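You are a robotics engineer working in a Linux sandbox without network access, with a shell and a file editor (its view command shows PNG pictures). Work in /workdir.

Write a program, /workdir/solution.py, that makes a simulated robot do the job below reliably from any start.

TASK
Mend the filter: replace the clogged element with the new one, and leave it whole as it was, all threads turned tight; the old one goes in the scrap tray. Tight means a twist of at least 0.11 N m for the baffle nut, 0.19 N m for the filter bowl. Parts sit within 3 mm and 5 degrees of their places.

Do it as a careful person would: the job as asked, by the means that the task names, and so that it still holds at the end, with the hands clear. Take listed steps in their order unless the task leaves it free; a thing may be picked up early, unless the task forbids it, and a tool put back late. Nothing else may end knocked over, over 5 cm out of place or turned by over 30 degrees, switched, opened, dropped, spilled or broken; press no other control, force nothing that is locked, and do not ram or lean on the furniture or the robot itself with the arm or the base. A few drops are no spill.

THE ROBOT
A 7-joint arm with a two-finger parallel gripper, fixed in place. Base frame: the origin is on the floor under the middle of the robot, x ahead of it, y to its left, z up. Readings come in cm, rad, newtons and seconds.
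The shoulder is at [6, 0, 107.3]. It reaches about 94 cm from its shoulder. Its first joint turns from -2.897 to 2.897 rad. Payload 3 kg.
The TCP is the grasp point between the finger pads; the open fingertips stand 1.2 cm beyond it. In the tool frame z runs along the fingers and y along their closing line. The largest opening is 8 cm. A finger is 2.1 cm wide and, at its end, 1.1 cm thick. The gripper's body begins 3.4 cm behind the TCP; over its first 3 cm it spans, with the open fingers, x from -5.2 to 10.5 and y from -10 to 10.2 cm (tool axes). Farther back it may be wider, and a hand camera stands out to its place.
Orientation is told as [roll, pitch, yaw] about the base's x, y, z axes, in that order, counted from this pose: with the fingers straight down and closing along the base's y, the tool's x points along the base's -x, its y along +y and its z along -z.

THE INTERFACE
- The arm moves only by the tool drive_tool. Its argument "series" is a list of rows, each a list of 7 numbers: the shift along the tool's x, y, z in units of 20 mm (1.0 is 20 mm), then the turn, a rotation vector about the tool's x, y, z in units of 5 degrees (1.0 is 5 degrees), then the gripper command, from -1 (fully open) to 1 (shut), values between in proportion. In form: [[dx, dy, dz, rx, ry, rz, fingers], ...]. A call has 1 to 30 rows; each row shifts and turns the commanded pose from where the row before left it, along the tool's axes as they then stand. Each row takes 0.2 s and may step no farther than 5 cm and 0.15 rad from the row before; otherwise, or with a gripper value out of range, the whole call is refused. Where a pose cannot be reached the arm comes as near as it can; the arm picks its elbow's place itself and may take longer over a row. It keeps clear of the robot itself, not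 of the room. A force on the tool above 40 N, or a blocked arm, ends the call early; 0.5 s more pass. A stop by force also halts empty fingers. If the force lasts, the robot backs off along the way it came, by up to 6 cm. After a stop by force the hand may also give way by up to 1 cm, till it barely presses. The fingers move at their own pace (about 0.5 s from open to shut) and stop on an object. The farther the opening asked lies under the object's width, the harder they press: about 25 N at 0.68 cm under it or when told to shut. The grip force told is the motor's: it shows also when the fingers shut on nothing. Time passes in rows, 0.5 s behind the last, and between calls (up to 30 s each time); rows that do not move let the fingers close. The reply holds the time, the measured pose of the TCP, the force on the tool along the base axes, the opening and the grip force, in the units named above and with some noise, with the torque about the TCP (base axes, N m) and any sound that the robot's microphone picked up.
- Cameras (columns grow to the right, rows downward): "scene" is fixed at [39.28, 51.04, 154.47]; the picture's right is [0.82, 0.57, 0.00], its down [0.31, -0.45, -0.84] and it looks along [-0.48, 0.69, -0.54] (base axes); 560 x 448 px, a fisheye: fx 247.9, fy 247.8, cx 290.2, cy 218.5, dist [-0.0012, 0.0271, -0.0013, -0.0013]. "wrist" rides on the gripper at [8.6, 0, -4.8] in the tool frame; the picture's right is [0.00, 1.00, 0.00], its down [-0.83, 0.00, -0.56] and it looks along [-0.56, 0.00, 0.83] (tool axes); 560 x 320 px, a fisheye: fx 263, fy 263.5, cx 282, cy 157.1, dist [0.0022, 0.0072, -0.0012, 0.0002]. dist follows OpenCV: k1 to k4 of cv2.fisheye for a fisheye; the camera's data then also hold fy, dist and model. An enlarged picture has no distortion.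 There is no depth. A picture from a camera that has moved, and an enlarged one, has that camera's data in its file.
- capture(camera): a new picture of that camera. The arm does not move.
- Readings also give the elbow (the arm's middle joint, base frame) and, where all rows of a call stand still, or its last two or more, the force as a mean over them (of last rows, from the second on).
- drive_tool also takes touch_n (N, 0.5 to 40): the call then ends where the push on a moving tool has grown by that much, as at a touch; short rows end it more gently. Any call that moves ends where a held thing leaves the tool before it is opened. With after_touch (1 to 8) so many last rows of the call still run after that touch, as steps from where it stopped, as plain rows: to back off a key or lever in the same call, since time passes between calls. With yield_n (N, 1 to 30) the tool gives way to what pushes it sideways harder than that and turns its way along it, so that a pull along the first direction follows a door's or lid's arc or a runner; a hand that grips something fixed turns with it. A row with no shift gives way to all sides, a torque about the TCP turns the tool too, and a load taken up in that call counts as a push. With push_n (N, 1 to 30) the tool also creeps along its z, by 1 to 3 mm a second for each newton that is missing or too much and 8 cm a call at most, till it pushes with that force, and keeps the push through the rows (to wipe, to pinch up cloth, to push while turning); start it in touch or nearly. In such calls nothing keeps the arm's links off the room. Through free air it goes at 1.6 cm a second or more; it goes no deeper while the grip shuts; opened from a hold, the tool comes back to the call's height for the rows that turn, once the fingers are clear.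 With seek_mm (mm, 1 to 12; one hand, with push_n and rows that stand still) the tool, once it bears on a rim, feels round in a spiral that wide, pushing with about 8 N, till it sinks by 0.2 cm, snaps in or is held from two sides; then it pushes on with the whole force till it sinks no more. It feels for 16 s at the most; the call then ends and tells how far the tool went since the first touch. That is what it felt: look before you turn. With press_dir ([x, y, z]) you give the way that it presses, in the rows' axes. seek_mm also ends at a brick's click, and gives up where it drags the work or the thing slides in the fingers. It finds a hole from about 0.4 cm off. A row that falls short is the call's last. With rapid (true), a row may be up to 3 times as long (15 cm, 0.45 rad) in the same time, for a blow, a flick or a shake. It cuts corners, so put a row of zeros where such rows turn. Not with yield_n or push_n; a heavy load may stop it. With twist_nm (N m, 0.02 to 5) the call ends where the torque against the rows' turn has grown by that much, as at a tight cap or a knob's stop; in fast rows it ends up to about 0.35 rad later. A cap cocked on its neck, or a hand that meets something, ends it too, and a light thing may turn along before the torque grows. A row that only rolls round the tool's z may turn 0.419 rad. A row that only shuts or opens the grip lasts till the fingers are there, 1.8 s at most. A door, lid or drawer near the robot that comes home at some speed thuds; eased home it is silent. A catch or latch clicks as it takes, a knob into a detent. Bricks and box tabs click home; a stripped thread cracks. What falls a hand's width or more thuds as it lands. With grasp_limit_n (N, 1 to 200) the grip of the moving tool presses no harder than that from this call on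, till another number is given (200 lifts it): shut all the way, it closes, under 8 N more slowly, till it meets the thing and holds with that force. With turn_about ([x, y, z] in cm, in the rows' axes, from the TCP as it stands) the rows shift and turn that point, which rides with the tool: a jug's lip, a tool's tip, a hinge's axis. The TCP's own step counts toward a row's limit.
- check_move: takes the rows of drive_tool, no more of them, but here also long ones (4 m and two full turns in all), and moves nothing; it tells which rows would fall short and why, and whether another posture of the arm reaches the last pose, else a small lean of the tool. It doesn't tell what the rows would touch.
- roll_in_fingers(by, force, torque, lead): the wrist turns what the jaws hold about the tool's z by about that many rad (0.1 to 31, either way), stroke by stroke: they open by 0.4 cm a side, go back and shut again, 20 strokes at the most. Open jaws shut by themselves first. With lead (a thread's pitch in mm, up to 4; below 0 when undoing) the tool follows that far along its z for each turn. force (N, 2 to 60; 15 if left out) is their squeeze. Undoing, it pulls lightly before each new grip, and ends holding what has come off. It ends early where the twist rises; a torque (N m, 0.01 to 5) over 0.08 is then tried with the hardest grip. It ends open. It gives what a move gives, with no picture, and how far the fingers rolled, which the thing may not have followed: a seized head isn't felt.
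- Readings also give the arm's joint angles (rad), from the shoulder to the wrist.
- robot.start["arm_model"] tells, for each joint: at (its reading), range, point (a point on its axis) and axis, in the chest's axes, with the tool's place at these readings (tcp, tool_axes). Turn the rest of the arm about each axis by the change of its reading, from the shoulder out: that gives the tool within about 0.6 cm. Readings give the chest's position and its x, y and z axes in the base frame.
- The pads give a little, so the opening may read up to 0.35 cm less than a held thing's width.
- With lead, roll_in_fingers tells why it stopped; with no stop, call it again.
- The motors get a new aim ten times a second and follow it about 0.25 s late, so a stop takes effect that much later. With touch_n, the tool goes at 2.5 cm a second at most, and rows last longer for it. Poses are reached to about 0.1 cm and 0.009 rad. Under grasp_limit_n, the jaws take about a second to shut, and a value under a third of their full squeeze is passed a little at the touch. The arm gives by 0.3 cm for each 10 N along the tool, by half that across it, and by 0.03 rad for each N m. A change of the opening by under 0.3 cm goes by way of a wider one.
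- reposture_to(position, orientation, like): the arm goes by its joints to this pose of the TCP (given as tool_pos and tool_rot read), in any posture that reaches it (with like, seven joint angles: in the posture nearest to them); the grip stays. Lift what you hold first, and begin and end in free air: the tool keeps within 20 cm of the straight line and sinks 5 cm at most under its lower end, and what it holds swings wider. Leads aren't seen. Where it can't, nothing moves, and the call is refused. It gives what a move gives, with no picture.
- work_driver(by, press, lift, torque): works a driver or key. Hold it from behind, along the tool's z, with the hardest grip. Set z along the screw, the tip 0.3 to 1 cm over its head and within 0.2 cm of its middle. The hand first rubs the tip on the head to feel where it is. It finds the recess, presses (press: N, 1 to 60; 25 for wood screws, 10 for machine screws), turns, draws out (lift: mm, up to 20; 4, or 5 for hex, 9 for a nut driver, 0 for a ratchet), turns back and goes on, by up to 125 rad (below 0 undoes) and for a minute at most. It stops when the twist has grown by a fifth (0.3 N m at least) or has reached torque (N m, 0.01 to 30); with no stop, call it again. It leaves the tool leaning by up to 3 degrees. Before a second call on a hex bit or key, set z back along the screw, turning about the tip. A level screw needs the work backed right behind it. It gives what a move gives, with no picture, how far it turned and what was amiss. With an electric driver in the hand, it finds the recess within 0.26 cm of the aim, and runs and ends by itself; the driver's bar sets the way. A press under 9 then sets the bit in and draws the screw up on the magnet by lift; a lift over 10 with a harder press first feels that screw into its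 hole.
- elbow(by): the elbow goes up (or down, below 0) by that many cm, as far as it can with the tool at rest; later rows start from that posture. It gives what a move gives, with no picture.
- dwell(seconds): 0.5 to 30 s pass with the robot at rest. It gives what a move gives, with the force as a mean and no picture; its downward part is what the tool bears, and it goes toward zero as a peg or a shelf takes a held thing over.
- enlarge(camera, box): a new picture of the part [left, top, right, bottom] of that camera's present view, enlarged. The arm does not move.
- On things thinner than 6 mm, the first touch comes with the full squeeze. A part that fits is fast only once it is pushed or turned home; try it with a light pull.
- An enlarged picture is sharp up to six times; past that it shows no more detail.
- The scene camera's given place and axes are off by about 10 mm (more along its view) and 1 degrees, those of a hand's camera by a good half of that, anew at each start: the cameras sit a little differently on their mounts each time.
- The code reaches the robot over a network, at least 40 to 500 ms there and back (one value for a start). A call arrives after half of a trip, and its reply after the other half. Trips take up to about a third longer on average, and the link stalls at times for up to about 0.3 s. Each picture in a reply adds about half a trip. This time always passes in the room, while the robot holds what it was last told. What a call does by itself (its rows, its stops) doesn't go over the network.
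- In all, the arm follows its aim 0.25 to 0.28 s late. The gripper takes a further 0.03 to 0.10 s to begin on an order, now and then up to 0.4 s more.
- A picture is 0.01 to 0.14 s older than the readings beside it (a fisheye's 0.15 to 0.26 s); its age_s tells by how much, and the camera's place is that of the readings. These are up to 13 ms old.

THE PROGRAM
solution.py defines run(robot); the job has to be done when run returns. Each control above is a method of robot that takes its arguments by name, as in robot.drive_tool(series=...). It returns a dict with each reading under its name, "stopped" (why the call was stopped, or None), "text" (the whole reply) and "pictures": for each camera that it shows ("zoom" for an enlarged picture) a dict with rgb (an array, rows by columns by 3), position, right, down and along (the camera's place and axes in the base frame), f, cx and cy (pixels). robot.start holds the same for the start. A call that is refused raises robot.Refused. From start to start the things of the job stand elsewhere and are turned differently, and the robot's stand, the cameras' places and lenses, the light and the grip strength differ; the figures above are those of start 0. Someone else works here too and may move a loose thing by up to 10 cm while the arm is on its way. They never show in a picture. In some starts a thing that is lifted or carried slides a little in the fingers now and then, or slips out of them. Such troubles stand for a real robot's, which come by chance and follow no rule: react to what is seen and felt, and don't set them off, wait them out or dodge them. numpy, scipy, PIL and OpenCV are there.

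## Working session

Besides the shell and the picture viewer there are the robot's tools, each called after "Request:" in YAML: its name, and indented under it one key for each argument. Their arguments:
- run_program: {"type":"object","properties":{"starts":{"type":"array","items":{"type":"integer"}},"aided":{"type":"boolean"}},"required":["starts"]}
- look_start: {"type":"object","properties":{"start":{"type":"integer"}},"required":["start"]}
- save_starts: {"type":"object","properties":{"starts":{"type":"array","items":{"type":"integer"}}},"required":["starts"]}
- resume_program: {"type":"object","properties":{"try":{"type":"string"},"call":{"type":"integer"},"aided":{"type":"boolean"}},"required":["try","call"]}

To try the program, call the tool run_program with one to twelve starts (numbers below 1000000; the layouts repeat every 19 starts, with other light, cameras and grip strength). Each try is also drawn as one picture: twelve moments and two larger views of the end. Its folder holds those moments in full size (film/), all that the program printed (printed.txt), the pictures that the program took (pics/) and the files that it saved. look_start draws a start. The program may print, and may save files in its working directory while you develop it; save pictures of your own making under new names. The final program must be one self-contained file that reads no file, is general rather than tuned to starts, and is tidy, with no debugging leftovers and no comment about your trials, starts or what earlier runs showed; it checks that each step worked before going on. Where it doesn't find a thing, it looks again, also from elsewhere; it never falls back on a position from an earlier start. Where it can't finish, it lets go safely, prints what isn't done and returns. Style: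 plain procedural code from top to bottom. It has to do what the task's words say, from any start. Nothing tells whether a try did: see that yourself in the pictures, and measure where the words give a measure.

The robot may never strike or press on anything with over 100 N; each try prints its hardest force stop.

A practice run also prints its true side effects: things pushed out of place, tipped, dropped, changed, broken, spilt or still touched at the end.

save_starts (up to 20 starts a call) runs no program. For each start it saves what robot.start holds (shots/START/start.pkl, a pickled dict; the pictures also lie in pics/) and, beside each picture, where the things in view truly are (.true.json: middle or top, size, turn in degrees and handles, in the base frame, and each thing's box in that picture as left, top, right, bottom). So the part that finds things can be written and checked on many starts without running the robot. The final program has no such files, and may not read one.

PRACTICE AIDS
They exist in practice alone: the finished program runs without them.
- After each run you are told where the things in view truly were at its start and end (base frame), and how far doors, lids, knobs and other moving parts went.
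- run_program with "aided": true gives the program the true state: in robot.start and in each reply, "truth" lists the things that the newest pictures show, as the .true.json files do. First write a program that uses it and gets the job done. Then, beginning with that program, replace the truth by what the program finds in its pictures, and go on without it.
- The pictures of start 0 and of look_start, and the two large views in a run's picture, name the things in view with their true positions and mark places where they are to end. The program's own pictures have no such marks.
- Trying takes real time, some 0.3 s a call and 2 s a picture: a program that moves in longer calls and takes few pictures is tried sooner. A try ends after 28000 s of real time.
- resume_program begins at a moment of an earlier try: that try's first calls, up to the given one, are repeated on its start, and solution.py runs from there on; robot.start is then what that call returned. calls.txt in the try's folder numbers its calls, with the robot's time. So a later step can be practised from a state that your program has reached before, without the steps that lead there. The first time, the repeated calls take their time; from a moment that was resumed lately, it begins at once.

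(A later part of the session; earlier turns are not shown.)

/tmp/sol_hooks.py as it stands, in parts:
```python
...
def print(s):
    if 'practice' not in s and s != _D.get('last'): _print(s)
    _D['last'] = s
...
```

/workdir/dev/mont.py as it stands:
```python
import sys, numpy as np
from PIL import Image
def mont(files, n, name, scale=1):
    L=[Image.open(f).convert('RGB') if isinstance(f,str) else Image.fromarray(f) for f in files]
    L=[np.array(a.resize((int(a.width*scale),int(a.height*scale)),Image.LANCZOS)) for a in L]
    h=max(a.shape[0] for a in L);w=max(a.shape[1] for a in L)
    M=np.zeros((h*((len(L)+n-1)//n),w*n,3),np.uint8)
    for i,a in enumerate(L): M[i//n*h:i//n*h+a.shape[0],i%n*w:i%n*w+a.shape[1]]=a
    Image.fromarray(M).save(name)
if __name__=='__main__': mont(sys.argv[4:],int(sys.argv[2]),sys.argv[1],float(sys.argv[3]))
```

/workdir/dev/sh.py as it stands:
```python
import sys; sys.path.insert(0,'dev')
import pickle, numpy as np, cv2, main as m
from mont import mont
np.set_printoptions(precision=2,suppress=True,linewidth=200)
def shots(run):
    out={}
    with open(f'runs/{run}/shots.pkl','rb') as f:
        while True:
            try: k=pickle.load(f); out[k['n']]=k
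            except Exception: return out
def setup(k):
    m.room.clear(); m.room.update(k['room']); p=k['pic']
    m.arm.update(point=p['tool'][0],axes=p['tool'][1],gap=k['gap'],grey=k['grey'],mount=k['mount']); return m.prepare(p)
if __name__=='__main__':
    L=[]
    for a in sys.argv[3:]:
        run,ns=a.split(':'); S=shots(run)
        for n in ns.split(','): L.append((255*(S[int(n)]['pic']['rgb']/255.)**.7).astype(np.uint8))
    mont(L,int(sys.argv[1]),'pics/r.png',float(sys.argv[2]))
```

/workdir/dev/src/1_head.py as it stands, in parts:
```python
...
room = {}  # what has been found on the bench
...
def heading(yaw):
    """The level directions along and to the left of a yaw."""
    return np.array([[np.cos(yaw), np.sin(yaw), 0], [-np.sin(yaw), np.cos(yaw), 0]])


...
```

```bash
cd /workdir && python3 dev/drops.py 024; cat > dev/drags.py <<'EOF'
import sys,re,glob,numpy as np
sys.path.insert(0,'dev')
from sh import *
for d in sorted(glob.glob(f'runs/{sys.argv[1]}_start*'),key=lambda d:int(d.split('start')[1])):
    S=shots(d[5:]); L=open(d+'/log.txt').read().split('\n'); room=S[max(S)]['room']; H=m.heading(room['yaw']); out=[]
    for i,l in enumerate(L):
        if l.startswith('>') and ' drag_clear ' in l:
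            name=' '.join(l.split()[3:5]); t=float(l.split()[1])
            f=lambda tr:f"({(H@(np.array(tr['centre'])-room['base']))[0]:.0f},{(H@(np.array(tr['centre'])-room['base']))[1]:.0f},{tr['centre'][2]-74:.0f})t{tr['tilt']}"
            a=[k for k in S.values() if k['clock']<=t and name in (k['fresh'] or [])][-1]['truth'][name]
            ks=[k for k in S.values() if k['clock']>t and name in (k['fresh'] or [])]
            out.append(f"{name.split()[1 if 'elem' not in name else 0][:4]}@{t:.0f} {f(a)}->"+(f(ks[0]['truth'][name]) if ks else 'LOST'))
    print(d[9:],' | '.join(out))
EOF
echo; python3 dev/drags.py 024
```

```text
start57 bowl@144 (-3,-3) h13->(-52,-28,-65) t0 | nut@651 (-2,-2) h12->(-16,-10,1) t180 | clog@1066 (0,-5) h11->(-2,-12,2) t0 | new@1727 (0,2) h12->(4,23,1) t90
start59 bowl@169 (-12,-12) h2->(-14,-12,5) t0 | nut@387 (-4,8) h7->(5,17,1) t0 | clog@511 (0,-9) h6->(-0,-17,1) t90 | new@804 (-4,4) h9->(-14,4,2) t180
start60 bowl@151 (-10,-10) h4->(-10,-11,5) t0 | nut@350 (-7,21) h2->(-7,19,1) t0 | clog@448 (0,-2) h12->(-0,-0,8) t0 | new@667 (-3,5) h9->(-5,18,1) t90
start61 bowl@144 (-1,-1) h13->(0,-0,11) t0 | nut@584 (-5,1) h12->(-50,6,-73) t180 | clog@834 (0,-2) h12->(0,-0,8) t0 | new@1276 (-1,1) h12->(12,21,1) t90
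start62 bowl@154 (-10,-11) h3->(-11,-14,5) t0 | nut@355 (-2,3) h12->(-15,24,1) t0 | clog@463 (1,-16) h5->(2,-8,1) t90 | new@693 (-10,2) h2->(-11,2,2) t0
start63 bowl@168 (-9,-9) h4->(-16,-10,3) t94 | nut@430 (-11,26) h2->(-11,25,1) t0 | clog@574 (0,-13) h6->(0,-10,2) t0 | new@863 (4,14) h2->(4,14,2) t0
start66 bowl@141 (-8,-8) h6->(-14,-8,3) t94 | nut@372 (-9,20) h2->(-9,18,1) t0 | clog@487 (0,-7) h9->(7,-13,1) t90 | new@728 (1,8) h6->(4,10,1) t90
start67 bowl@148 (-8,-8) h6->(-79,39,-71) t94 | nut@708 (-12,-12) h2->(-13,-10,1) t0 | clog@1092 (0,-2) h12->(-0,0,8) t0 | new@1738 (-14,12) h2->(-14,10,1) t90
start68 bowl@143 (-3,-4) h13->(-16,-24,3) t94 | nut@364 (-2,12) h6->(-2,11,1) t0 | clog@464 (1,-22) h5->(0,-27,2) t90 | new@618 (-2,2) h12->(-46,-5,-68) t90
start69 bowl@209 (-11,-11) h2->(-10,-10,5) t0 | nut@440 (-4,4) h12->(-7,8,1) t180 | clog@548 (0,-9) h6->(-45,-32,-73) t90 | new@1205 (3,1) h12->(13,1,1) t90
start70 bowl@139 (-4,4) h13->(-10,11,3) t94 | nut@323 (-6,-6) h7->(-14,-3,1) t0 | clog@417 (1,-25) h3->(1,-24,2) t0 | new@538 (1,1) h12->(8,6,2) t180
start71 bowl@170 (-1,-1) h13->(0,-0,11) t0 | nut@620 (-10,5) h7->(-9,5,1) t0 | clog@716 (0,-14) h5->(4,-13,1) t90 | new@934 (0,10) h5->(3,10,1) t90

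start57 clog@1459 (-2,-12,2)t0->(-3,-13,2)t0 | new@1920 (4,23,1)t90->(3,22,1)t90 | nut@2464 (-16,-10,1)t180->(-11,-11,1)t180
start59 clog@613 (-0,-17,1)t90->(-0,-17,1)t90 | new@878 (-14,4,2)t180->(0,0,8)t180 | nut@997 (5,17,1)t0->(0,17,1)t0 | bowl@1205 (-14,-12,5)t0->(-14,-5,3)t94
start60 new@719 (-5,18,1)t90->(-4,17,1)t90 | nut@870 (-7,20,1)t0->(-8,25,1)t0 | bowl@1072 (-10,-11,5)t0->(-10,-3,5)t0
start61 new@1406 (12,21,1)t90->(8,19,1)t90
start62 clog@546 (2,-8,1)t90->(2,-8,1)t90 | new@731 (-11,2,2)t0->(-12,8,2)t0 | nut@834 (-15,24,1)t0->(-15,18,1)t0 | bowl@1034 (-11,-14,5)t0->(-11,-14,5)t0
start63 clog@720 (0,-10,2)t0->(-4,-14,2)t0 | new@919 (4,14,2)t0->(-1,13,2)t0 | nut@1045 (-11,25,1)t0->(-8,33,1)t0 | bowl@1280 (-16,-10,3)t94->(-12,-10,3)t94
start66 clog@574 (7,-13,1)t90->(3,-13,1)t90 | new@757 (4,10,1)t90->(1,11,1)t90 | nut@953 (-9,18,1)t0->(-10,23,1)t0 | bowl@1160 (-14,-8,3)t94->(-14,-6,3)t94
start67 new@1926 (-14,10,1)t90->(-15,7,1)t90 | nut@2185 (-13,-10,1)t0->(-13,-6,1)t0
start68 
start69 new@1334 (13,1,1)t90->(11,-0,1)t90 | nut@1643 (-7,8,1)t180->(-12,11,1)t180 | bowl@2204 (-10,-10,5)t0->(-10,-10,5)t0
start70 new@582 (8,6,2)t180->(11,0,2)t180 | nut@684 (-14,-3,1)t0->(-0,0,10)t0 | bowl@868 (-10,11,3)t94->(-12,15,3)t94
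start71 clog@803 (4,-13,1)t90->(3,-13,1)t90 | new@968 (3,10,1)t90->(2,14,1)t90 | nut@1088 (-9,5,1)t0->(-13,6,1)t0 | bowl@1474 (-12,-12,5)t0->(-12,-12,5)t0
```

```bash
cd /workdir; ls; ls dev dev/src; wc -l dev/src/*; cat dev/build.sh; ls runs 2>/dev/null | tail -20
```

```text
__pycache__
dev
pics
runs
shots
solution.py
start0
dev:
a1.py
a2.py
bowl.pkl
build.sh
c0.py
c1.py
data.py
drags.py
drops.py
e1.py
e2.py
e3.py
e4.py
e5.py
e6.py
e7.py
ed.py
ev.sh
hooks.py
l.sh
lg.sh
lib.py
lib2.py
main.py
mont.py
sh.py
src
src_015
src_017
src_022
sum.py
t0.py
t1.py
t10.py
t11.py
t12.py
t2.py
t3.py
t4.py
t5.py
t6.py
t7.py
t8.py
t9.py
v0.py
v1.py

dev/src:
1_head.py
2_move.py
3_see.py
4_job.py
  257 dev/src/1_head.py
  157 dev/src/2_move.py
  403 dev/src/3_see.py
  469 dev/src/4_job.py
 1286 total
#!/bin/bash
# build.sh [DROPS]  -> with hooks;  build.sh final -> plain
cd /workdir; cat dev/src/[1-4]_*.py > dev/main.py
if [ "$1" = final ]; then cp dev/main.py solution.py; else (cat dev/main.py; echo "DROPS = lambda p: ${1:-[]}"; cat dev/hooks.py) > solution.py; fi
python3 -m py_compile solution.py
022_start62
022_start63
022_start64
022_start65
022_start66
022_start67
022_start68
023_start59
024_start57
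024_start59
024_start60
024_start61
024_start62
024_start63
024_start66
024_start67
024_start68
024_start69
024_start70
024_start71
```

```bash
cd /workdir; cat dev/src/1_head.py dev/src/2_move.py
```

```text
"""Mend the air filter: bowl and baffle nut off, old element to the tray, new one in, nut and bowl tight.

Lengths are in cm, angles in rad. Everything is found with the wrist camera, whose mount is first
calibrated on the four screws of the filter's base plate.
"""
from contextlib import suppress

import cv2
import numpy as np
from scipy.optimize import least_squares
from scipy.spatial.transform import Rotation

UP = np.array([0.0, 0.0, 1.0])
FLAT = np.array([1.0, 1.0, 0.0])
SHOULDER = np.array([6.0, 0.0, 107.3])
YAW_LOW, YAW_HIGH = -1.4, 2.6  # the wrist's stroke, counted from the arm's bearing

# Colours, as multiples of the bench's grey.
BLACK, WHITE, BROWN = np.array([0.36, 0.36, 0.38]), np.array([1.6, 1.6, 1.55]), np.array([0.7, 0.45, 0.3])
SLATE, BRASS, GLASS = np.array([0.5, 0.5, 0.52]), np.array([1.4, 1.05, 0.5]), np.array([0.7, 0.76, 0.77])

# The loose parts are bodies of revolution. "solids" and "glass" are their outlines as (radius, height over
# the foot), "grip" is the height at which they are held and "width" their width there, "seat" is the foot's
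# height over the bench when fitted, "tilts" are the leans at which they can lie, "lead" is the thread's
# pitch and "tight" the twist to be felt at its end (N m).
BOWL, NUT, OLD, NEW = "filter bowl", "baffle nut", "clogged element", "new element"
TUBE = dict(length=4.0, radius=1.4, width=2.75, grip=3.05, seat=5.6, tilts=(0, np.pi / 2))
SLEEVE, BORE = [(0.92, 0), (1.4, 0), (1.4, 4), (0.92, 4)], [(0.92, 4), (0.92, 0)]
PARTS = {
    BOWL: dict(length=9.2, radius=2.8, width=4.9, grip=6.4, seat=5.6, tilts=(0, 1.64), lead=0.2, tight=0.27,
               solids=[(SLATE, [(2.2, 0), (2.74, 0), (2.74, 2.0), (2.2, 2.0), (2.2, 0)]),
                       (BRASS, [(0, 8.1), (0.55, 8.1), (0.55, 8.6), (0.33, 8.6), (0.33, 9.2), (0, 9.2)])],
               glass=[(2.42, 2.0), (2.42, 4.3), (2.42, 6.6), (2.25, 7.3), (1.75, 7.85), (0.6, 8.1)]),
    NUT: dict(length=1.9, radius=1.7, width=2.35, grip=1.9, seat=9.6, tilts=(0, 1.87, np.pi), lead=0.1, tight=0.17,
              solids=[(BLACK, [(0, 0), (1.7, 0), (1.7, 0.3), (1.2, 0.3), (1.2, 1.9), (0, 1.9)])]),
    OLD: dict(TUBE, solids=[(BROWN, SLEEVE), (0.35 * BROWN, BORE)]),
    NEW: dict(TUBE, solids=[(WHITE, SLEEVE), (0.35 * WHITE, BORE)]),
}
THREAD = 0.6  # length of both threads
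STUD_TOP = 10.3
SCREWS, SCREW_TOP = np.array([[-3.8, -5.8], [-3.8, 5.8], [3.8, 5.8], [3.8, -5.8]]), 1.1
PLATE, TRAY = (5.0, 7.0, 0.6), (6.0, 8.0, 3.0)  # half depth, half width, height

arm = {}   # latest readings, commanded pose, camera mount, and what the hand holds
room = {}  # what has been found on the bench


class Setback(Exception):
    """A step did not work out; it may be tried again."""


class Impasse(Setback):
    """A part is nowhere to be seen or cannot be reached; more tries are of little use."""


# ---------------------------------------------------------------- geometry

def unit(v):
    return v / np.linalg.norm(v, axis=-1, keepdims=True)


def wrap(angle):
    return (angle + np.pi) % (2 * np.pi) - np.pi


def angle_from(cosine):
    return np.arccos(np.clip(cosine, -1, 1))


def apart(a, b):
    """Distance as seen from above."""
    return np.linalg.norm((a - b) * FLAT, axis=-1)


def heading(yaw):
    """The level directions along and to the left of a yaw."""
    return np.array([[np.cos(yaw), np.sin(yaw), 0], [-np.sin(yaw), np.cos(yaw), 0]])


def bearing(point):
    return np.arctan2(point[..., 1] - SHOULDER[1], point[..., 0] - SHOULDER[0])


def across(axis):
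    """Two directions square to an axis."""
    first = unit(np.cross(axis, [0.6, 0.8, 0.05]))
    return np.array([first, np.cross(axis, first)])


def lattice(centre, axes, half_a, half_b, step):
    a, b = (np.arange(-round(half / step), round(half / step) + 1) * step for half in (half_a, half_b))
    return centre + a[:, None, None] * axes[0] + b[None, :, None] * axes[1]


def tool_axes(yaw, pitch=0.0, roll=0.0):
    """Fingers down at pitch 0; a positive pitch lifts the camera's side of the hand."""
    angles = np.stack(np.broadcast_arrays(roll, pitch, yaw), -1)
    return Rotation.from_euler("xyz", angles).as_matrix() * [-1, 1, -1]


def wrist_yaw(yaw, point):
    """The same yaw, counted so that it lies in the last joint's range at that point."""
    middle = bearing(point) + 0.75
    return middle + wrap(yaw - middle)


def angles_of(point, axes):
    _, pitch, yaw = Rotation.from_matrix(axes * [-1, 1, -1]).as_euler("xyz")
    return wrist_yaw(yaw, point), pitch


def spokes(axis):
    turn = np.linspace(0, 2 * np.pi, 25)
    return np.c_[np.cos(turn), np.sin(turn)] @ across(axis)


def skin(name, foot, axis):
    """Points on a part's surface."""
    part = PARTS[name]
    outline = [point for _, line in part["solids"] for point in line] + part.get("glass", [])
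    rim = spokes(axis)[::2]
    return np.concatenate([foot + height * axis + radius * rim for radius, height in outline])


def foot_height(name, axis):
    """Height of a part's foot over the surface that it rests on."""
    return -skin(name, np.zeros(3), axis)[:, 2].min()


def middle_of(name):
    foot, axis = room["parts"][name]
    return foot + axis * PARTS[name]["length"] / 2


# ---------------------------------------------------------------- obstacles

def block(centre, yaw, half, top, radius=0.0, lean=0.0):
    """An obstacle that stands on the bench: a rectangle, grown by a radius, that may lean back."""
    return dict(centre=centre, axes=heading(yaw), half=np.array(half), top=top, radius=radius, lean=lean)


def walls(centre, yaw, half, top, thick):
    """The four sides of a rectangle."""
    ahead, left = heading(yaw) * (np.array(half) - thick / 2)[:, None]
    return ([block(centre + side * ahead, yaw, (thick / 2, half[1]), top) for side in (-1, 1)]
            + [block(centre + side * left, yaw, (half[0], thick / 2), top) for side in (-1, 1)])


def filter_blocks():
    """The filter's head, ports, neck and stud, and the parts that are on it."""
    base, yaw = room["base"], room["yaw"]
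    blocks = [block(base, yaw, (3.1, 3.1), 5.7), block(base, yaw, (1.1, 5.8), 4.2),
              block(base, yaw, (0, 0), 6.5, 2.3), block(base, yaw, (0, 0), STUD_TOP, 0.8)]
    for name in room["fitted"]:
        part = PARTS[name]
        blocks.append(block(base, yaw, (0, 0), part["seat"] + part["length"], part["radius"]))
    return blocks


def fixtures():
    """All obstacles but the loose parts."""
    base, yaw = room["base"], room["yaw"]
    return (filter_blocks() + room["leaflet"] + walls(*room["tray"], np.add(TRAY[:2], 0.15), TRAY[2], 0.9)
            + walls(base, yaw, PLATE[:2], PLATE[2], 0.2)
            + [block(base + screw, 0, (0, 0), SCREW_TOP, 0.5) for screw in SCREWS @ heading(yaw)])


def part_block(name):
    part, (foot, axis) = PARTS[name], room["parts"][name]
    top = skin(name, foot, axis)[:, 2].max() - room["base"][2]
    if abs(axis[2]) > 0.7:
        return block(foot, 0, (0, 0), top, part["radius"])
    return block(middle_of(name), np.arctan2(axis[1], axis[0]), (part["length"] / 2 + 0.3, part["radius"]), top)


def obstacles(but=None):
    return fixtures() + [part_block(name) for name in room["parts"] if name != but]


def distance_to(blocks, points):
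    nearest = np.full(points.shape[:-1], 99.0)
    height = points[..., 2] - room["base"][2]
    for b in blocks:
        local = (points - b["centre"]) @ b["axes"].T
        local[..., 0] -= b["lean"] * height
        beside = np.linalg.norm(np.maximum(np.abs(local) - b["half"], 0), axis=-1) - b["radius"]
        nearest = np.minimum(nearest, np.hypot(np.maximum(beside, 0), np.maximum(height - b["top"], 0)))
    return nearest


def in_tray(point, margin=0.0):
    centre, yaw = room["tray"]
    return bool(np.all(np.abs(heading(yaw) @ (point - centre)) < np.array(TRAY[:2]) - margin))


def floor_at(point):
    """Height of whatever bears a loose part there: bench, tray or base plate."""
    on_plate = np.all(np.abs(heading(room["yaw"]) @ (point - room["base"])) < PLATE[:2])
    return room["base"][2] + (0.55 if on_plate or in_tray(point) else 0.0)


def inside_bench(point):
    """Distance from the bench's edge, below zero beyond it."""
    return cv2.pointPolygonTest(room["bench"], (float(point[0]), float(point[1])), True)


def body_points():
    """The gripper's body and its camera, in the tool's axes."""
    points = []
    for back, front, half in ((-5.2, 3.2, 10.2), (3.2, 10.5, 3.0)):
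        xs, ys = np.linspace(back, front, 7), np.linspace(-half, half, int(1.5 * half) + 1)
        points += [[x, y, z] for x in xs for y in ys for z in (-3.4, -6.5, -9.5)
                   if z == -3.4 or x in (back, front) or abs(y) == half]
    return np.array(points)


BODY = body_points()
FINGER = np.array([[x, y, z] for z, thick in ((1.2, 1.1), (0, 1.4), (-1.2, 1.8), (-3.4, 2.9))
                   for x in (-1.05, 0, 1.05) for y in (0, thick)])


def finger_points(opening, side):
    """One finger, in the tool's axes."""
    return (FINGER + np.multiply.outer(opening, [[0, 0.5, 0]])) * [1, side, 1]


def carried(local, points, axes):
    """Where points that ride with the tool are, for each of several poses."""
    return points[:, None] + local @ axes.transpose(0, 2, 1)


def wrist_of(points, axes, towards):
    """The middle of the wrist, which stands off the tool's axis on the side that the arm comes from."""
    along, inward = axes[..., 2], towards - points
    return points - 21 * along + 8.8 * unit(inward - along * (inward * along).sum(-1, keepdims=True))


def stretch_at(points, axes):
    """How far the wrist has to be from the shoulder at several poses."""
    return np.linalg.norm(wrist_of(points, axes, SHOULDER) - SHOULDER, axis=1)


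def hand_at(points, axes, opening):
    """Spheres that cover the fingers, the gripper's body and the wrist at several poses: (centres, radii)."""
    pieces = [(finger_points(opening, 1), 0.2), (finger_points(opening, -1), 0.2), (BODY, 0.5),
              (np.outer([-12, -17, -21], UP), 6.4)]
    centres = [carried(local, points, axes) for local, _ in pieces] + [wrist_of(points, axes, SHOULDER + 30 * UP)[:, None]]
    radii = [np.full(local.shape[-2], radius) for local, radius in pieces] + [[8]]
    return np.concatenate(centres, 1), np.concatenate(radii)


def room_beside(blocks, hand):
    return (distance_to(blocks, hand[0]) - hand[1]).min(1)


def room_below(floor, hand):
    return (hand[0][..., 2] - floor - hand[1]).min(1)
# ---------------------------------------------------------------- moving

def note(reply):
    roll, pitch, yaw = reply["tool_rot"]
    arm.update(point=np.array(reply["tool_pos"], float), axes=tool_axes(yaw, pitch, roll), gap=reply["finger_gap"],
               force=reply["wrist_force"], joints=reply["joint angles"])
    return reply


def rows_for(poses, opening):
    """The rows that take the commanded pose through the given poses."""
    rows, (point, axes) = [], arm["aim"]
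    for new_point, new_axes in poses:
        turn = np.degrees(Rotation.from_matrix(axes.T @ new_axes).as_rotvec())
        rows.append([*((new_point - point) @ axes / 2).tolist(), *(turn / 5).tolist(), float(1 - opening / 4)])
        point, axes = new_point, new_axes
    return rows


def drive(robot, poses, **options):
    """One call of drive_tool. Keeps track of the commanded pose, and notices when a held part is lost."""
    reply = note(robot.drive_tool(series=rows_for(poses, arm["opening"]), **options))
    (start, _), (point, axes) = arm["aim"], poses[-1]
    stopped = reply["stopped"] or ""
    if "row's line" in stopped and np.linalg.norm(point - start) > 0.01:
        way = unit(point - start)
        point = start + way * (way @ (arm["point"] - start))
    elif stopped or np.linalg.norm(point - arm["point"]) > 0.7:
        point, axes = arm["point"], arm["axes"]
    elif "push_n" in options:
        point = point * FLAT + arm["point"] * UP
    elif np.linalg.norm(reply["wrist_force"]) < 2:
        point = point + 0.4 * (arm["point"] - point)
        axes = axes @ Rotation.from_rotvec(0.4 * Rotation.from_matrix(axes.T @ arm["axes"]).as_rotvec()).as_matrix()
    arm["aim"] = point, axes
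    if arm["held"] and (arm["gap"] < 1.2 or "left the tool" in stopped):
        name, arm["held"] = arm["held"]["name"], None
        room["parts"][name] = arm["point"] * FLAT + room["base"] * UP, UP
        raise Setback(f"the {name} slipped out of the fingers")
    return reply


def line(begin, end, step, turn):
    """Poses along a straight line between two (point, yaw, pitch)."""
    count = int(max(1, np.ceil(np.linalg.norm(end[0] - begin[0]) / step),
                    np.ceil(np.hypot(end[1] - begin[1], end[2] - begin[2]) / turn)))
    poses = []
    for share in np.arange(1, count + 1) / count:
        point, yaw, pitch = (a + share * (b - a) for a, b in zip(begin, end))
        poses.append((point, tool_axes(yaw, pitch)))
    return poses


def aim_now():
    return (arm["aim"][0], *angles_of(*arm["aim"]))


def follow(robot, poses, touch=None):
    """Go through the poses. With touch (N), stop at a contact and tell whether there was one."""
    for first in range(0, len(poses), 30):
        stopped = drive(robot, poses[first:first + 30], **({"touch_n": touch} if touch else {}))["stopped"]
        if stopped and touch and "out of reach" not in stopped:
            return True
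        if stopped:
            raise Setback(f"a move was stopped ({stopped})")
    return False


def move(robot, point, yaw=None, pitch=None, touch=None):
    """Move in a straight line; with touch, gently."""
    begin = aim_now()
    end = (point, begin[1] if yaw is None else yaw, begin[2] if pitch is None else pitch)
    return follow(robot, line(begin, end, 0.3 if touch else 2.0 if arm["held"] else 4.0, 0.11), touch)


def settle(robot, point, yaw, pitch=0.0):
    """Bring the tool to a nearby pose as exactly as the arm can."""
    for _ in range(5):
        move(robot, point, yaw, pitch)
        if apart(arm["point"], point) < 0.08:
            return


def set_fingers(robot, opening):
    if opening > 0:
        arm["held"] = None
    arm["opening"] = min(opening, 8.0)
    drive(robot, [arm["aim"]] * 3)


def spin(robot, angle, rise=0.0, rate=0.4, **options):
    """Turn the tool about its own axis, anticlockwise from above, while it rises."""
    point, axes = arm["aim"]
    count = int(max(1, np.ceil(abs(angle) / rate)))
    poses = [(point - axes[:, 2] * rise * share, axes @ Rotation.from_euler("z", -angle * share).as_matrix())
             for share in np.arange(1, count + 1) / count]
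    return drive(robot, poses, **options)


def route(end, step, turn):
    """Points and axes from here to a (point, yaw, pitch), drawn in where the way would overstretch the arm."""
    points, axes = (np.array(column) for column in zip(arm["aim"], *line(aim_now(), end, step, turn)))
    stretch = stretch_at(points, axes)
    excess = np.maximum(stretch - np.maximum(np.linspace(stretch[0], stretch[-1], len(points)), 68), 0)
    return points - 1.1 * excess[:, None] * unit((points - SHOULDER) * FLAT), axes


def in_reach(robot, point, yaw, pitch):
    """Whether the arm gets to that pose, coming from above, with a little to spare."""
    points, axes = route((point + 6 * UP + 0.6 * heading(bearing(point))[0], yaw, pitch), 15, 0.5)
    poses = [*zip(points[1:], axes[1:]), (points[-1] - 6 * UP, axes[-1])]
    return "would fall short" not in robot.check_move(series=rows_for(poses, arm["opening"]))


def travel(robot, point, yaw, pitch=0.0):
    """Go to a pose over the obstacles. A held part is carried low, so that it cannot fall far."""
    blocks, held, bench = obstacles(), arm["held"], room["base"][2]
    points, axes = route((point, yaw, pitch), 2.0 if held else 3.0, 0.11)
    points[1:-1, 2] = points[:, 2].min() if held else points[:, 2].max()
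    tight = np.arange(len(points))
    while tight.size:
        hand = hand_at(points[tight], axes[tight], max(arm["gap"], arm["opening"]))
        spare = np.minimum(room_beside(blocks, hand), room_below(bench + 0.5, hand))
        if held:
            load = carried(skin(**held), points[tight], axes[tight]), 0.4
            spare = np.minimum.reduce([spare, room_beside(blocks, load), room_below(bench + 0.5, load)])
        tight = tight[spare < (1.2 if held else 1.6)]
        points[tight, 2] += 0.3
    rows_apart = np.abs(np.subtract.outer(*2 * [np.arange(len(points))]))
    points[:, 2] = (points[:, 2] - 2.5 * np.maximum(rows_apart - 1, 0)).max(1)
    if points[0, 2] > arm["aim"][0][2] + 0.1:
        move(robot, points[0])
    follow(robot, list(zip(points, axes))[1:])
    safe = max(point[2], bench + 12)
    if points[-1, 2] > safe + 0.1:
        move(robot, point * FLAT + safe * UP)
    if min(points[-1, 2], safe) > point[2] + 0.1 and move(robot, point, touch=6):
        raise Setback("the hand met something on its way down")


def rise_to(robot, height):
    """Lift the hand gently to at least that height over the bench."""
    if arm["point"][2] < room["base"][2] + height:
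        move(robot, arm["aim"][0] * FLAT + (room["base"][2] + height) * UP, touch=15)


def unwind_wrist(robot):
    """If the wrist has turned over, bring it back to its plain posture, high over the bench."""
    if abs(arm["joints"][4]) > 1.3 or arm["joints"][5] < 0.3:
        with suppress(Setback):
            rise_to(robot, 34)
        turn = float(bearing(room["base"]))
        point = SHOULDER * FLAT + 50 * heading(turn)[0] + (room["base"][2] + 35) * UP
        note(robot.reposture_to(position=point.tolist(), orientation=[0, 0, turn], like=[turn, 0, 0, 2.2, 0, 1, 0]))
        arm["aim"] = arm["point"], arm["axes"]
```

```bash
cd /workdir; cat dev/src/3_see.py
```

```text
# ---------------------------------------------------------------- pictures

def place_camera(pic, mount=None):
    """Give a picture its camera's place and axes, from the tool's pose and the camera's mount."""
    offset, axes = mount or arm["mount"]
    point, tool = pic["tool"]
    return dict(pic, eye=point + tool @ offset, axes=axes @ tool.T)


def bend(pic, angle):
    return np.polyval([*pic["dist"][::-1], 1], angle ** 2)


def project(pic, points):
    local = (points - pic["eye"]) @ pic["axes"].T
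    if pic.get("model") == "fisheye":
        radius = np.maximum(np.hypot(local[..., 0], local[..., 1]), 1e-9)
        angle = np.arctan2(radius, local[..., 2])
        scale = angle * bend(pic, angle) / radius
    else:
        scale = 1 / np.maximum(local[..., 2], 1e-3)
    return local[..., :2] * scale[..., None] * [pic["f"], pic.get("fy", pic["f"])] + [pic["cx"], pic["cy"]]


def at_height(eye, rays, height):
    return eye + rays * ((height - eye[2]) / np.minimum(rays[..., 2:], -0.05))


def unproject(pic, pixels, height):
    """Where pixels of a fisheye picture lie on a level plane."""
    flat = (np.reshape(pixels, (-1, 2)) - [pic["cx"], pic["cy"]]) / [pic["f"], pic["fy"]]
    angle = radius = np.maximum(np.linalg.norm(flat, axis=1, keepdims=True), 1e-9)
    for _ in range(4):
        angle = radius / bend(pic, angle)
    return at_height(pic["eye"], np.c_[flat / radius * np.sin(angle), np.cos(angle)] @ pic["axes"], height)


def resample(pic, layer, points):
    return cv2.remap(pic[layer], project(pic, points).astype(np.float32), None, cv2.INTER_LINEAR)


def prepare(raw):
    pic = place_camera(dict(raw, tool=(arm["point"], arm["axes"])))
    pic["log"] = np.log(raw["rgb"].astype(np.float32) + 10)
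    pic["valid"] = np.ones(raw["rgb"].shape[:2], np.float32)
    if pic.get("model") == "fisheye":
        rows, columns = np.indices(pic["valid"].shape)
        pic["valid"][np.hypot(columns - pic["cx"], rows - pic["cy"]) > 1.05 * pic["f"]] = 0
        for side in (-1, 1):
            finger = project(pic, arm["point"] + finger_points(arm["gap"], side) @ arm["axes"].T)
            cv2.fillConvexPoly(pic["valid"], cv2.convexHull(finger.round().astype(np.int32)), 0)
    pic["valid"] = cv2.erode(pic["valid"], np.ones((7, 7)), borderValue=0)
    return pic


def look(robot, about=None, half=10.0):
    """A picture from the wrist at rest; with a point, an enlarged one of its surroundings."""
    drive(robot, [arm["aim"]])
    if about is None:
        return prepare(robot.capture(camera="wrist")["pictures"]["wrist"])
    lens = place_camera(dict(arm["lens"], tool=(arm["point"], arm["axes"])))
    centre, size = project(lens, about), lens["f"] * half / np.linalg.norm(about - lens["eye"])
    limits = np.array(lens["rgb"].shape[1::-1])
    box = np.r_[np.clip(centre - size, 0, limits - 40), np.clip(centre + size, 40, limits)]
    return prepare(robot.enlarge(camera="wrist", box=box.astype(int).tolist())["pictures"]["zoom"])


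def viewpoint(robot, target, height, turn=0.0, slant=0.4, pitch=0.0):
    """A pose from which the camera sees the target from that height, slanting by that much if in reach."""
    yaw = bearing(target) + turn
    for back in np.arange(0, 0.8, 0.1):
        eye = target + height * (UP - np.tan(slant) * heading(yaw)[0] - back * heading(bearing(target))[0])
        lean = pitch - 0.6 * back * np.cos(turn)
        point = eye - tool_axes(yaw, lean) @ arm["mount"][0]
        if in_reach(robot, point, yaw, lean):
            return point, yaw, lean
    raise Setback("no place to look from is in reach")


# ---------------------------------------------------------------- finding the bench and its fixed things

def blobs(pic, colour):
    """Outlines of the patches that stand out from grey in a colour, largest first."""
    red, green, blue = np.moveaxis(cv2.GaussianBlur(pic["log"], (0, 0), 1) - arm["grey"], 2, 0)
    yellow = (red - blue > 0.36) & (green - blue > np.maximum(0.27, 0.64 * (red - blue)))
    mask = yellow if colour == "yellow" else blue - red > 0.2
    mask = cv2.morphologyEx((mask * pic["valid"]).astype(np.uint8), cv2.MORPH_CLOSE, np.ones((5, 5)))
    outlines = cv2.findContours(mask, cv2.RETR_EXTERNAL, cv2.CHAIN_APPROX_NONE)[0]
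    return sorted((o for o in outlines if cv2.contourArea(o) > 25), key=cv2.contourArea, reverse=True)


def footprint(pic, outline, bench):
    """Centre, size and turn of the tray that would show this outline on a bench of that height."""
    foot, rim = (cv2.convexHull(unproject(pic, outline, bench + h)[:, :2].astype(np.float32)) for h in (0, TRAY[2]))
    area, shape = cv2.intersectConvexConvex(foot, rim)
    return cv2.minAreaRect(shape) if area > 0 else ((0, 0), (0, 0), 0)


def tray_in(pic, bench=None):
    """The tray's centre and yaw, or None. If the bench's height isn't given, the tray's size tells it."""
    for outline in blobs(pic, "yellow")[:3]:
        heights = pic["eye"][2] - np.arange(15, 70, 0.5) if bench is None else [bench]
        height = min(heights, key=lambda h: abs(np.prod(footprint(pic, outline, h)[1]) - 4 * TRAY[0] * TRAY[1]))
        centre, size, turn = footprint(pic, outline, height)
        if np.abs(np.sort(size) / 2 - TRAY[:2]).max() < 0.9:
            return np.array([*centre, height]), np.radians(turn + 90 * (size[0] > size[1]))
    return None


def screws_in(pic, centre, yaw, span):
    """Corner numbers, pixels and places of the base plate's screws, if three or more show; else None."""
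    step = 0.04
    points = lattice(centre + SCREW_TOP * UP, heading(0), 11, 11, step)
    radius = np.linalg.norm(lattice(0, np.eye(2), 0.7, 0.7, step), axis=2)
    ring = cv2.GaussianBlur(((radius > 0.25) & (radius < 0.5)).astype(np.float32), (0, 0), 1.2)
    fit = cv2.matchTemplate(np.exp(resample(pic, "log", points)).mean(2), ring, cv2.TM_CCOEFF_NORMED)
    peaks = np.argwhere((fit == cv2.dilate(fit, np.ones((25, 25)))) & (fit > 0.55))
    if len(peaks) < 3:
        return None
    quality, places = fit[tuple(peaks.T)], points[tuple((peaks + len(ring) // 2).T)]
    seen, pattern = places[:, 0] + 1j * places[:, 1], SCREWS @ [1, 1j]
    best, result = 1.9, None
    for first, second in np.argwhere(np.abs(np.abs(seen[:, None] - seen) / 11.6 - 1) < 0.15):
        for a, b in ((0, 1), (3, 2)):
            turn = (seen[second] - seen[first]) / (pattern[b] - pattern[a])
            misses = np.abs((seen[first] + (pattern - pattern[a]) * turn)[:, None] - seen)
            corners = np.flatnonzero(misses.min(1) < 0.35)
            which = misses.argmin(1)[corners]
            if len(corners) >= 3 and abs(wrap(np.angle(turn) - yaw)) < span and quality[which].sum() > best:
                best, result = quality[which].sum(), (corners, project(pic, places[which]), places[which])
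    return result


def search_filter(robot):
    """Sweep over the bench until a blue head shows that has the base plate's screws round it."""
    start, radius = arm["point"], np.clip(apart(arm["point"], SHOULDER), 40, 55)
    for swing in (None, 0, 0.5, -0.5, 1.0, -1.0, 1.6, -1.6):
        if swing is not None:
            turn = np.clip(bearing(start) + swing, -2.4, 2.4)
            for azimuth in np.linspace(bearing(arm["point"]), turn, 4)[1:]:
                move(robot, SHOULDER * FLAT + radius * heading(azimuth)[0] + (start[2] + 3) * UP, azimuth, 0)
        tray = tray_in(look(robot))
        if tray is None:
            continue
        move(robot, *viewpoint(robot, tray[0], 45, slant=0.55))
        pic = look(robot)
        tray = tray_in(pic) or tray
        for outline in blobs(pic, "blue")[:6]:
            patch = unproject(pic, outline, tray[0][2] + 4)
            centre = (patch.min(0) + patch.max(0)) / 2 - 4 * UP
            if apart(centre, tray[0]) > 55 or not 2 < apart(patch, centre).max() < 9:
                continue
            move(robot, *viewpoint(robot, centre, 40))
            near = look(robot, centre, 12)
            screws = screws_in(near, centre, bearing(centre), np.pi / 2)
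            if screws:
                room["tray"] = tray
                return near, screws
    raise Setback("the filter was not found")


def calibrate(robot, pic, screws):
    """Solve for the filter's place and the camera's mount from the screws in views from several sides."""
    corners, _, places = screws
    pattern = np.c_[SCREWS[corners] @ [1, 1j], np.ones(len(corners))]
    turn, centre = np.linalg.lstsq(pattern, places[:, 0] + 1j * places[:, 1], rcond=None)[0]
    guess = np.r_[centre.real, centre.imag, places[0, 2] - SCREW_TOP, np.angle(turn), np.zeros(6)]
    views, (offset, axes) = [(pic, screws)], arm["mount"]

    def mount(x):
        return offset + x[4:7], Rotation.from_rotvec(x[7:]).as_matrix() @ axes

    def errors(x):
        heads = x[:3] + SCREWS @ heading(x[3]) + SCREW_TOP * UP
        misses = [(project(place_camera(view, mount(x)), heads[which]) - pixels).ravel() / view["f"] * 1000
                  for view, (which, pixels, _) in views]
        return np.concatenate(misses + [x[4:7] / 1.0, x[7:] / 0.015])

    for height, turn, slant, pitch in ((32, 0, 0.5, -0.3), (29, 1.5, 0.15, 0.3), (27, 2.9, 0.35, 0),
                                       (25, 1.5, 0.35, 0), (25, 0, 0.35, 0), (25, -1.4, 0.35, 0),
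                                       (30, 0.8, 0.3, -0.1), (30, -0.8, 0.3, 0.2)):
        guess = least_squares(errors, guess, loss="soft_l1", x_scale="jac").x
        arm["mount"] = mount(guess)
        move(robot, *viewpoint(robot, guess[:3], height, turn, slant, pitch))
        pic = look(robot, guess[:3] + SCREW_TOP * UP, 9.5)
        screws = screws_in(pic, guess[:3], guess[3], 0.3)
        if screws:
            views.append((pic, screws))
        if len(views) == 7:
            break
    guess = least_squares(errors, guess, loss="soft_l1", x_scale="jac").x
    if len(views) < 5 or np.median(np.abs(errors(guess))) > 2:
        raise Setback("the filter could not be measured")
    arm["mount"] = mount(guess)
    room.update(base=guess[:3], yaw=guess[3])


def bench_in(pic):
    """The outline of the plain surface round the filter."""
    step = 0.5
    points = lattice(room["base"], heading(0), 55, 55, step)
    shade = cv2.GaussianBlur(resample(pic, "log", points), (0, 0), 0.8)
    rough = cv2.morphologyEx(shade, cv2.MORPH_GRADIENT, np.ones((3, 3))).max(2)
    plain = ((rough < 0.1) & (resample(pic, "valid", points) > 0.9)).astype(np.uint8)
    patches = cv2.connectedComponents(cv2.erode(plain, np.ones((5, 5))), connectivity=4)[1]
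    near = patches[(apart(points, room["base"]) < 18) & (patches > 0)]
    if not near.size:
        raise Setback("the bench was not made out")
    surface = cv2.dilate((patches == np.bincount(near).argmax()).astype(np.uint8), np.ones((7, 7)))
    return cv2.convexHull(points[surface > 0][:, :2].astype(np.float32))


def leaflet_in(pic):
    """The leaflet that leans behind the filter, found by its long bright lower edge, as a list of obstacles."""
    best, found = 0.08, []
    for yaw in room["yaw"] + np.arange(-0.4, 0.41, 0.015):
        points = lattice(room["base"] + 24 * heading(yaw)[0], heading(yaw), 17, 50, 0.25)
        shade, valid = resample(pic, "log", points).mean(2), resample(pic, "valid", points) > 0.9
        rise = np.clip(shade[3:] - shade[:-3], -0.25, 0.25) * valid[3:] * valid[:-3]
        _, score, _, (column, row) = cv2.minMaxLoc(cv2.blur(rise, (168, 3), borderType=cv2.BORDER_CONSTANT))
        if score > best:
            edge = points[row + 1, column]
            best, found = score, [block(edge + 9.5 * heading(yaw)[0], yaw, (9.8, 22.5), 27, lean=0.48)]
    return found


def survey(robot):
    """Find the filter, the bench's edges, the leaflet and the tray."""
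    calibrate(robot, *search_filter(robot))
    move(robot, *viewpoint(robot, room["base"], 46, slant=0.58))
    pic = look(robot)
    room.update(bench=bench_in(pic), leaflet=leaflet_in(pic), tray=tray_in(pic, room["base"][2]) or room["tray"])


def find_tray(robot):
    for height, turn in ((26, 0), (40, 0), (40, 1.2), (46, -1.2)):
        travel(robot, *viewpoint(robot, room["tray"][0], height, turn))
        tray = tray_in(look(robot), room["base"][2])
        if tray:
            room["tray"] = tray
            return
    raise Setback("the scrap tray was not found")


# ---------------------------------------------------------------- finding the loose parts

def draw(name, foot, axis, eye, centre, half, step):
    """How a part looks from the eye, on the lattice through the centre that faces the eye."""
    ray, size, rim = unit(centre - eye), round(half / step), spokes(axis)
    frame = across(ray)[::-1].T

    def pixels(points):
        to = points - eye
        return (16 * (to @ frame * ((centre - eye) @ ray) / (to @ ray)[..., None] / step + size)).astype(np.int32)

    image, faces = np.ones((2 * size + 1, 2 * size + 1, 3), np.float32), []
    if "glass" in PARTS[name]:
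        shell = np.concatenate([foot + height * axis + radius * rim for radius, height in PARTS[name]["glass"]])
        cv2.fillConvexPoly(image, cv2.convexHull(pixels(shell)), GLASS.tolist(), shift=4)
    for colour, outline in PARTS[name]["solids"]:
        for (r0, h0), (r1, h1) in zip(outline, outline[1:]):
            low, high = foot + h0 * axis + r0 * rim, foot + h1 * axis + r1 * rim
            quads = np.stack([low[:-1], low[1:], high[1:], high[:-1]], 1)
            normals = unit((h1 - h0) * unit(rim[1:] + rim[:-1]) - (r1 - r0) * axis)
            to = quads.mean(1) - eye
            front = (to * normals).sum(1) < 0
            faces += zip(np.linalg.norm(to[front], axis=1), pixels(quads[front]),
                         colour * (0.62 + 0.38 * normals[front, 2:]))
    for _, quad, colour in sorted(faces, key=lambda face: -face[0]):
        cv2.fillConvexPoly(image, quad, colour.tolist(), shift=4)
    return image


def edges(image, blur):
    """Gradients of brightness and hue in a logarithmic image, with the strong ones levelled."""
    layers = cv2.GaussianBlur(np.dstack([image.mean(2), 0.7 * (image[..., 0] - image[..., 2])]), (0, 0), blur)
    slopes = np.dstack(np.gradient(layers, axis=(0, 1))) * 3 * blur
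    return (slopes / np.sqrt((slopes ** 2).sum(2, keepdims=True) + 0.2 ** 2)).astype(np.float32)


def for_part(pic, name):
    """The picture without glints on glass, and with a layer added: the pixels that have the part's colour."""
    if "glass" in PARTS[name]:
        size = int(0.75 * pic["f"] / (pic["eye"][2] - room["base"][2])) | 1
        disc = cv2.getStructuringElement(cv2.MORPH_ELLIPSE, (size, size))
        pic = dict(pic, log=cv2.morphologyEx(pic["log"], cv2.MORPH_OPEN, disc))
    shade = cv2.GaussianBlur(pic["log"], (0, 0), 1) - arm["grey"]
    colour = np.log(PARTS[name]["solids"][0][0] + 0.08)
    light = shade.mean(2) - np.median(shade.mean(2)[pic["valid"] > 0])
    hue = np.linalg.norm(shade - shade.mean(2, keepdims=True) - (colour - colour.mean()), axis=2)
    return dict(pic, like=np.float32((hue < 0.24) & (light > -0.9 if colour.mean() > 0 else light < -0.15)))


def without_known_things(pic, name):
    """The picture with only the open bench left to be used."""
    corners = np.c_[room["bench"][:, 0], np.full(len(room["bench"]), room["base"][2])]
    edge = np.linspace(corners, np.roll(corners, -1, 0), 20, axis=1).reshape(-1, 3)
    mask = np.zeros_like(pic["valid"])
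    cv2.fillPoly(mask, [project(pic, edge - unit(edge - room["base"])).astype(np.int32)], 1)
    turn = spokes(UP)[:, :2]
    square = turn / np.abs(turn).max(1, keepdims=True)
    for b in obstacles(but=name):
        rim = b["centre"] + (square * b["half"] + turn * b["radius"]) @ b["axes"]
        for height in np.linspace(0, b["top"], int(4 * b["top"]) + 2):
            cv2.fillPoly(mask, [project(pic, rim + height * (UP + b["lean"] * b["axes"][0])).round().astype(np.int32)], 0)
    return dict(pic, valid=pic["valid"] * cv2.erode(mask, np.ones((5, 5))))


def match(pic, name, place, axes, reach, step, floor=None):
    """Of a part's given leans, the one that fits best within reach of a place: (score, foot, axis)."""
    part, eye = PARTS[name], pic["eye"]
    floor = floor_at(place) if floor is None else floor
    half = np.hypot(part["length"] / 2, part["radius"]) * 1.15 + 0.5
    size, ray = round(half / step), unit(place - eye)
    points = lattice(place, across(ray), half + reach, half + reach, step)
    valid = cv2.erode(resample(pic, "valid", points), np.ones((3, 3)))
    seen = edges(resample(pic, "log", points), 1.3) * valid[..., None]
    unlike = (1 - resample(pic, "like", points)) * valid
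    energy, best = (seen ** 2).sum(2), (0.0, place, UP)
    if ((energy > 0.2) * (1 - unlike)).sum() * step < 2.5:
        return best
    blur = np.hypot(1.3, np.linalg.norm(place - eye) / pic["f"] / step)
    for axis in axes:
        to_foot = -axis * part["length"] / 2
        level = floor + foot_height(name, axis) - to_foot[2]
        image = draw(name, at_height(eye, ray, level) + to_foot, axis, eye, place, half, step)
        model = edges(np.log(image + 0.08), blur)
        weight, outline = (model ** 2).sum(2), (image != 1).any(2)
        body = (outline & (np.abs(image - GLASS).max(2) > 0.01)).astype(np.float32)
        shown = np.maximum(cv2.matchTemplate(valid, weight, cv2.TM_CCORR), 0.7 * weight.sum())
        found = cv2.matchTemplate(energy, cv2.dilate(outline.astype(np.float32), np.ones((7, 7))), cv2.TM_CCORR)
        scores = cv2.matchTemplate(seen, model, cv2.TM_CCORR) / np.sqrt(shown * np.clip(found, 0.6 * shown, 1.3 * shown))
        scores *= np.minimum(1, 1.25 - cv2.matchTemplate(unlike, body, cv2.TM_CCORR) / body.sum())
        _, score, _, (column, row) = cv2.minMaxLoc(scores)
        if score > best[0]:
            best = score, at_height(eye, unit(points[row + size, column + size] - eye), level) + to_foot, axis
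    return best


def leans(tilt, yaws):
    if np.sin(tilt) < 0.1:
        return [np.cos(tilt) * UP]
    return [np.cos(tilt) * UP + np.sin(tilt) * heading(yaw)[0] for yaw in yaws]


def refine(pic, name, foot, axis):
    for spread, reach, step in ((0.3, 0.9, 0.08), (0.08, 0.3, 0.05)):
        yaws = np.arctan2(axis[1], axis[0]) + np.linspace(-spread, spread, 7)
        place = foot + axis * PARTS[name]["length"] / 2
        score, foot, axis = match(pic, name, place, leans(np.arccos(axis[2]), yaws), reach, step)
    return score, foot, axis


def part_in(pic, name, centre, radius):
    """The best fit (score, foot, axis) of a loose part to a picture, within a radius of a point."""
    part, rough, tile = PARTS[name], [], 7.0
    yaws = np.arange(0, np.pi if name in (OLD, NEW) else 2 * np.pi, np.pi / 9)
    centre = centre * FLAT + (room["base"][2] + part["radius"]) * UP
    for place in lattice(centre, heading(0), radius, radius, tile).reshape(-1, 3):
        in_view = np.all(np.abs(project(pic, place) - [pic["cx"], pic["cy"]]) < (pic["cx"] + 20, pic["cy"] + 20))
        if in_view and apart(place, centre) < radius + 4 and apart(place, pic["eye"]) < 50:
            rough += [match(pic, name, place, leans(tilt, yaws), 0.6 * tile + 1, 0.1 + part["radius"] / 28)
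                      for tilt in part["tilts"]]
    fits = [refine(pic, name, foot, axis) for score, foot, axis in sorted(rough, key=lambda fit: -fit[0])[:6]
            if score > 0.3]
    return max(fits, key=lambda fit: fit[0], default=(0.0, centre, UP))


def open_view(robot, name, target, height, turn):
    travel(robot, *viewpoint(robot, target * FLAT + room["base"] * UP, height, turn))
    pic = look(robot)
    room["tray"] = tray_in(pic, room["base"][2]) or room["tray"]
    return without_known_things(for_part(pic, name), name)


def locate(robot, name):
    """Look for a loose part where it was last, then all over the bench from several sides."""
    base, (ahead, left) = room["base"], heading(room["yaw"])
    last, near = room["parts"].get(name, (base,))[0], 0.75 * PARTS[name]["length"]
    set_fingers(robot, 8)
    for target, height, turn in ((last, 25, 0), (last, 36, 1.5), (base - 14 * ahead, 42, 0), (base, 38, -1.4),
                                 (base + 8 * ahead, 38, 2.9), (base + 28 * left - 12 * ahead, 38, 0),
                                 (base - 28 * left - 12 * ahead, 38, 0)):
        pic = open_view(robot, name, target, height, turn)
        score, foot, axis = part_in(pic, name, last, near)
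        if score < 0.62:
            score, foot, axis = max((score, foot, axis), part_in(pic, name, target, 35), key=lambda fit: fit[0])
        if score > 0.42 and (apart(foot, target) > 5 or height > 30):
            score, foot, axis = part_in(open_view(robot, name, foot, 24, turn), name, foot, near)
        if score > 0.52:
            room["parts"][name] = foot, axis
            return True
    room["parts"].pop(name, None)
    return False


def look_round(robot, first):
    """Bring the places of all parts up to date that are neither on the filter nor in the tray."""
    for name in sorted(PARTS, key=lambda name: name != first):
        if name not in room["fitted"] and not (name in room["parts"] and in_tray(middle_of(name))):
            locate(robot, name)
```

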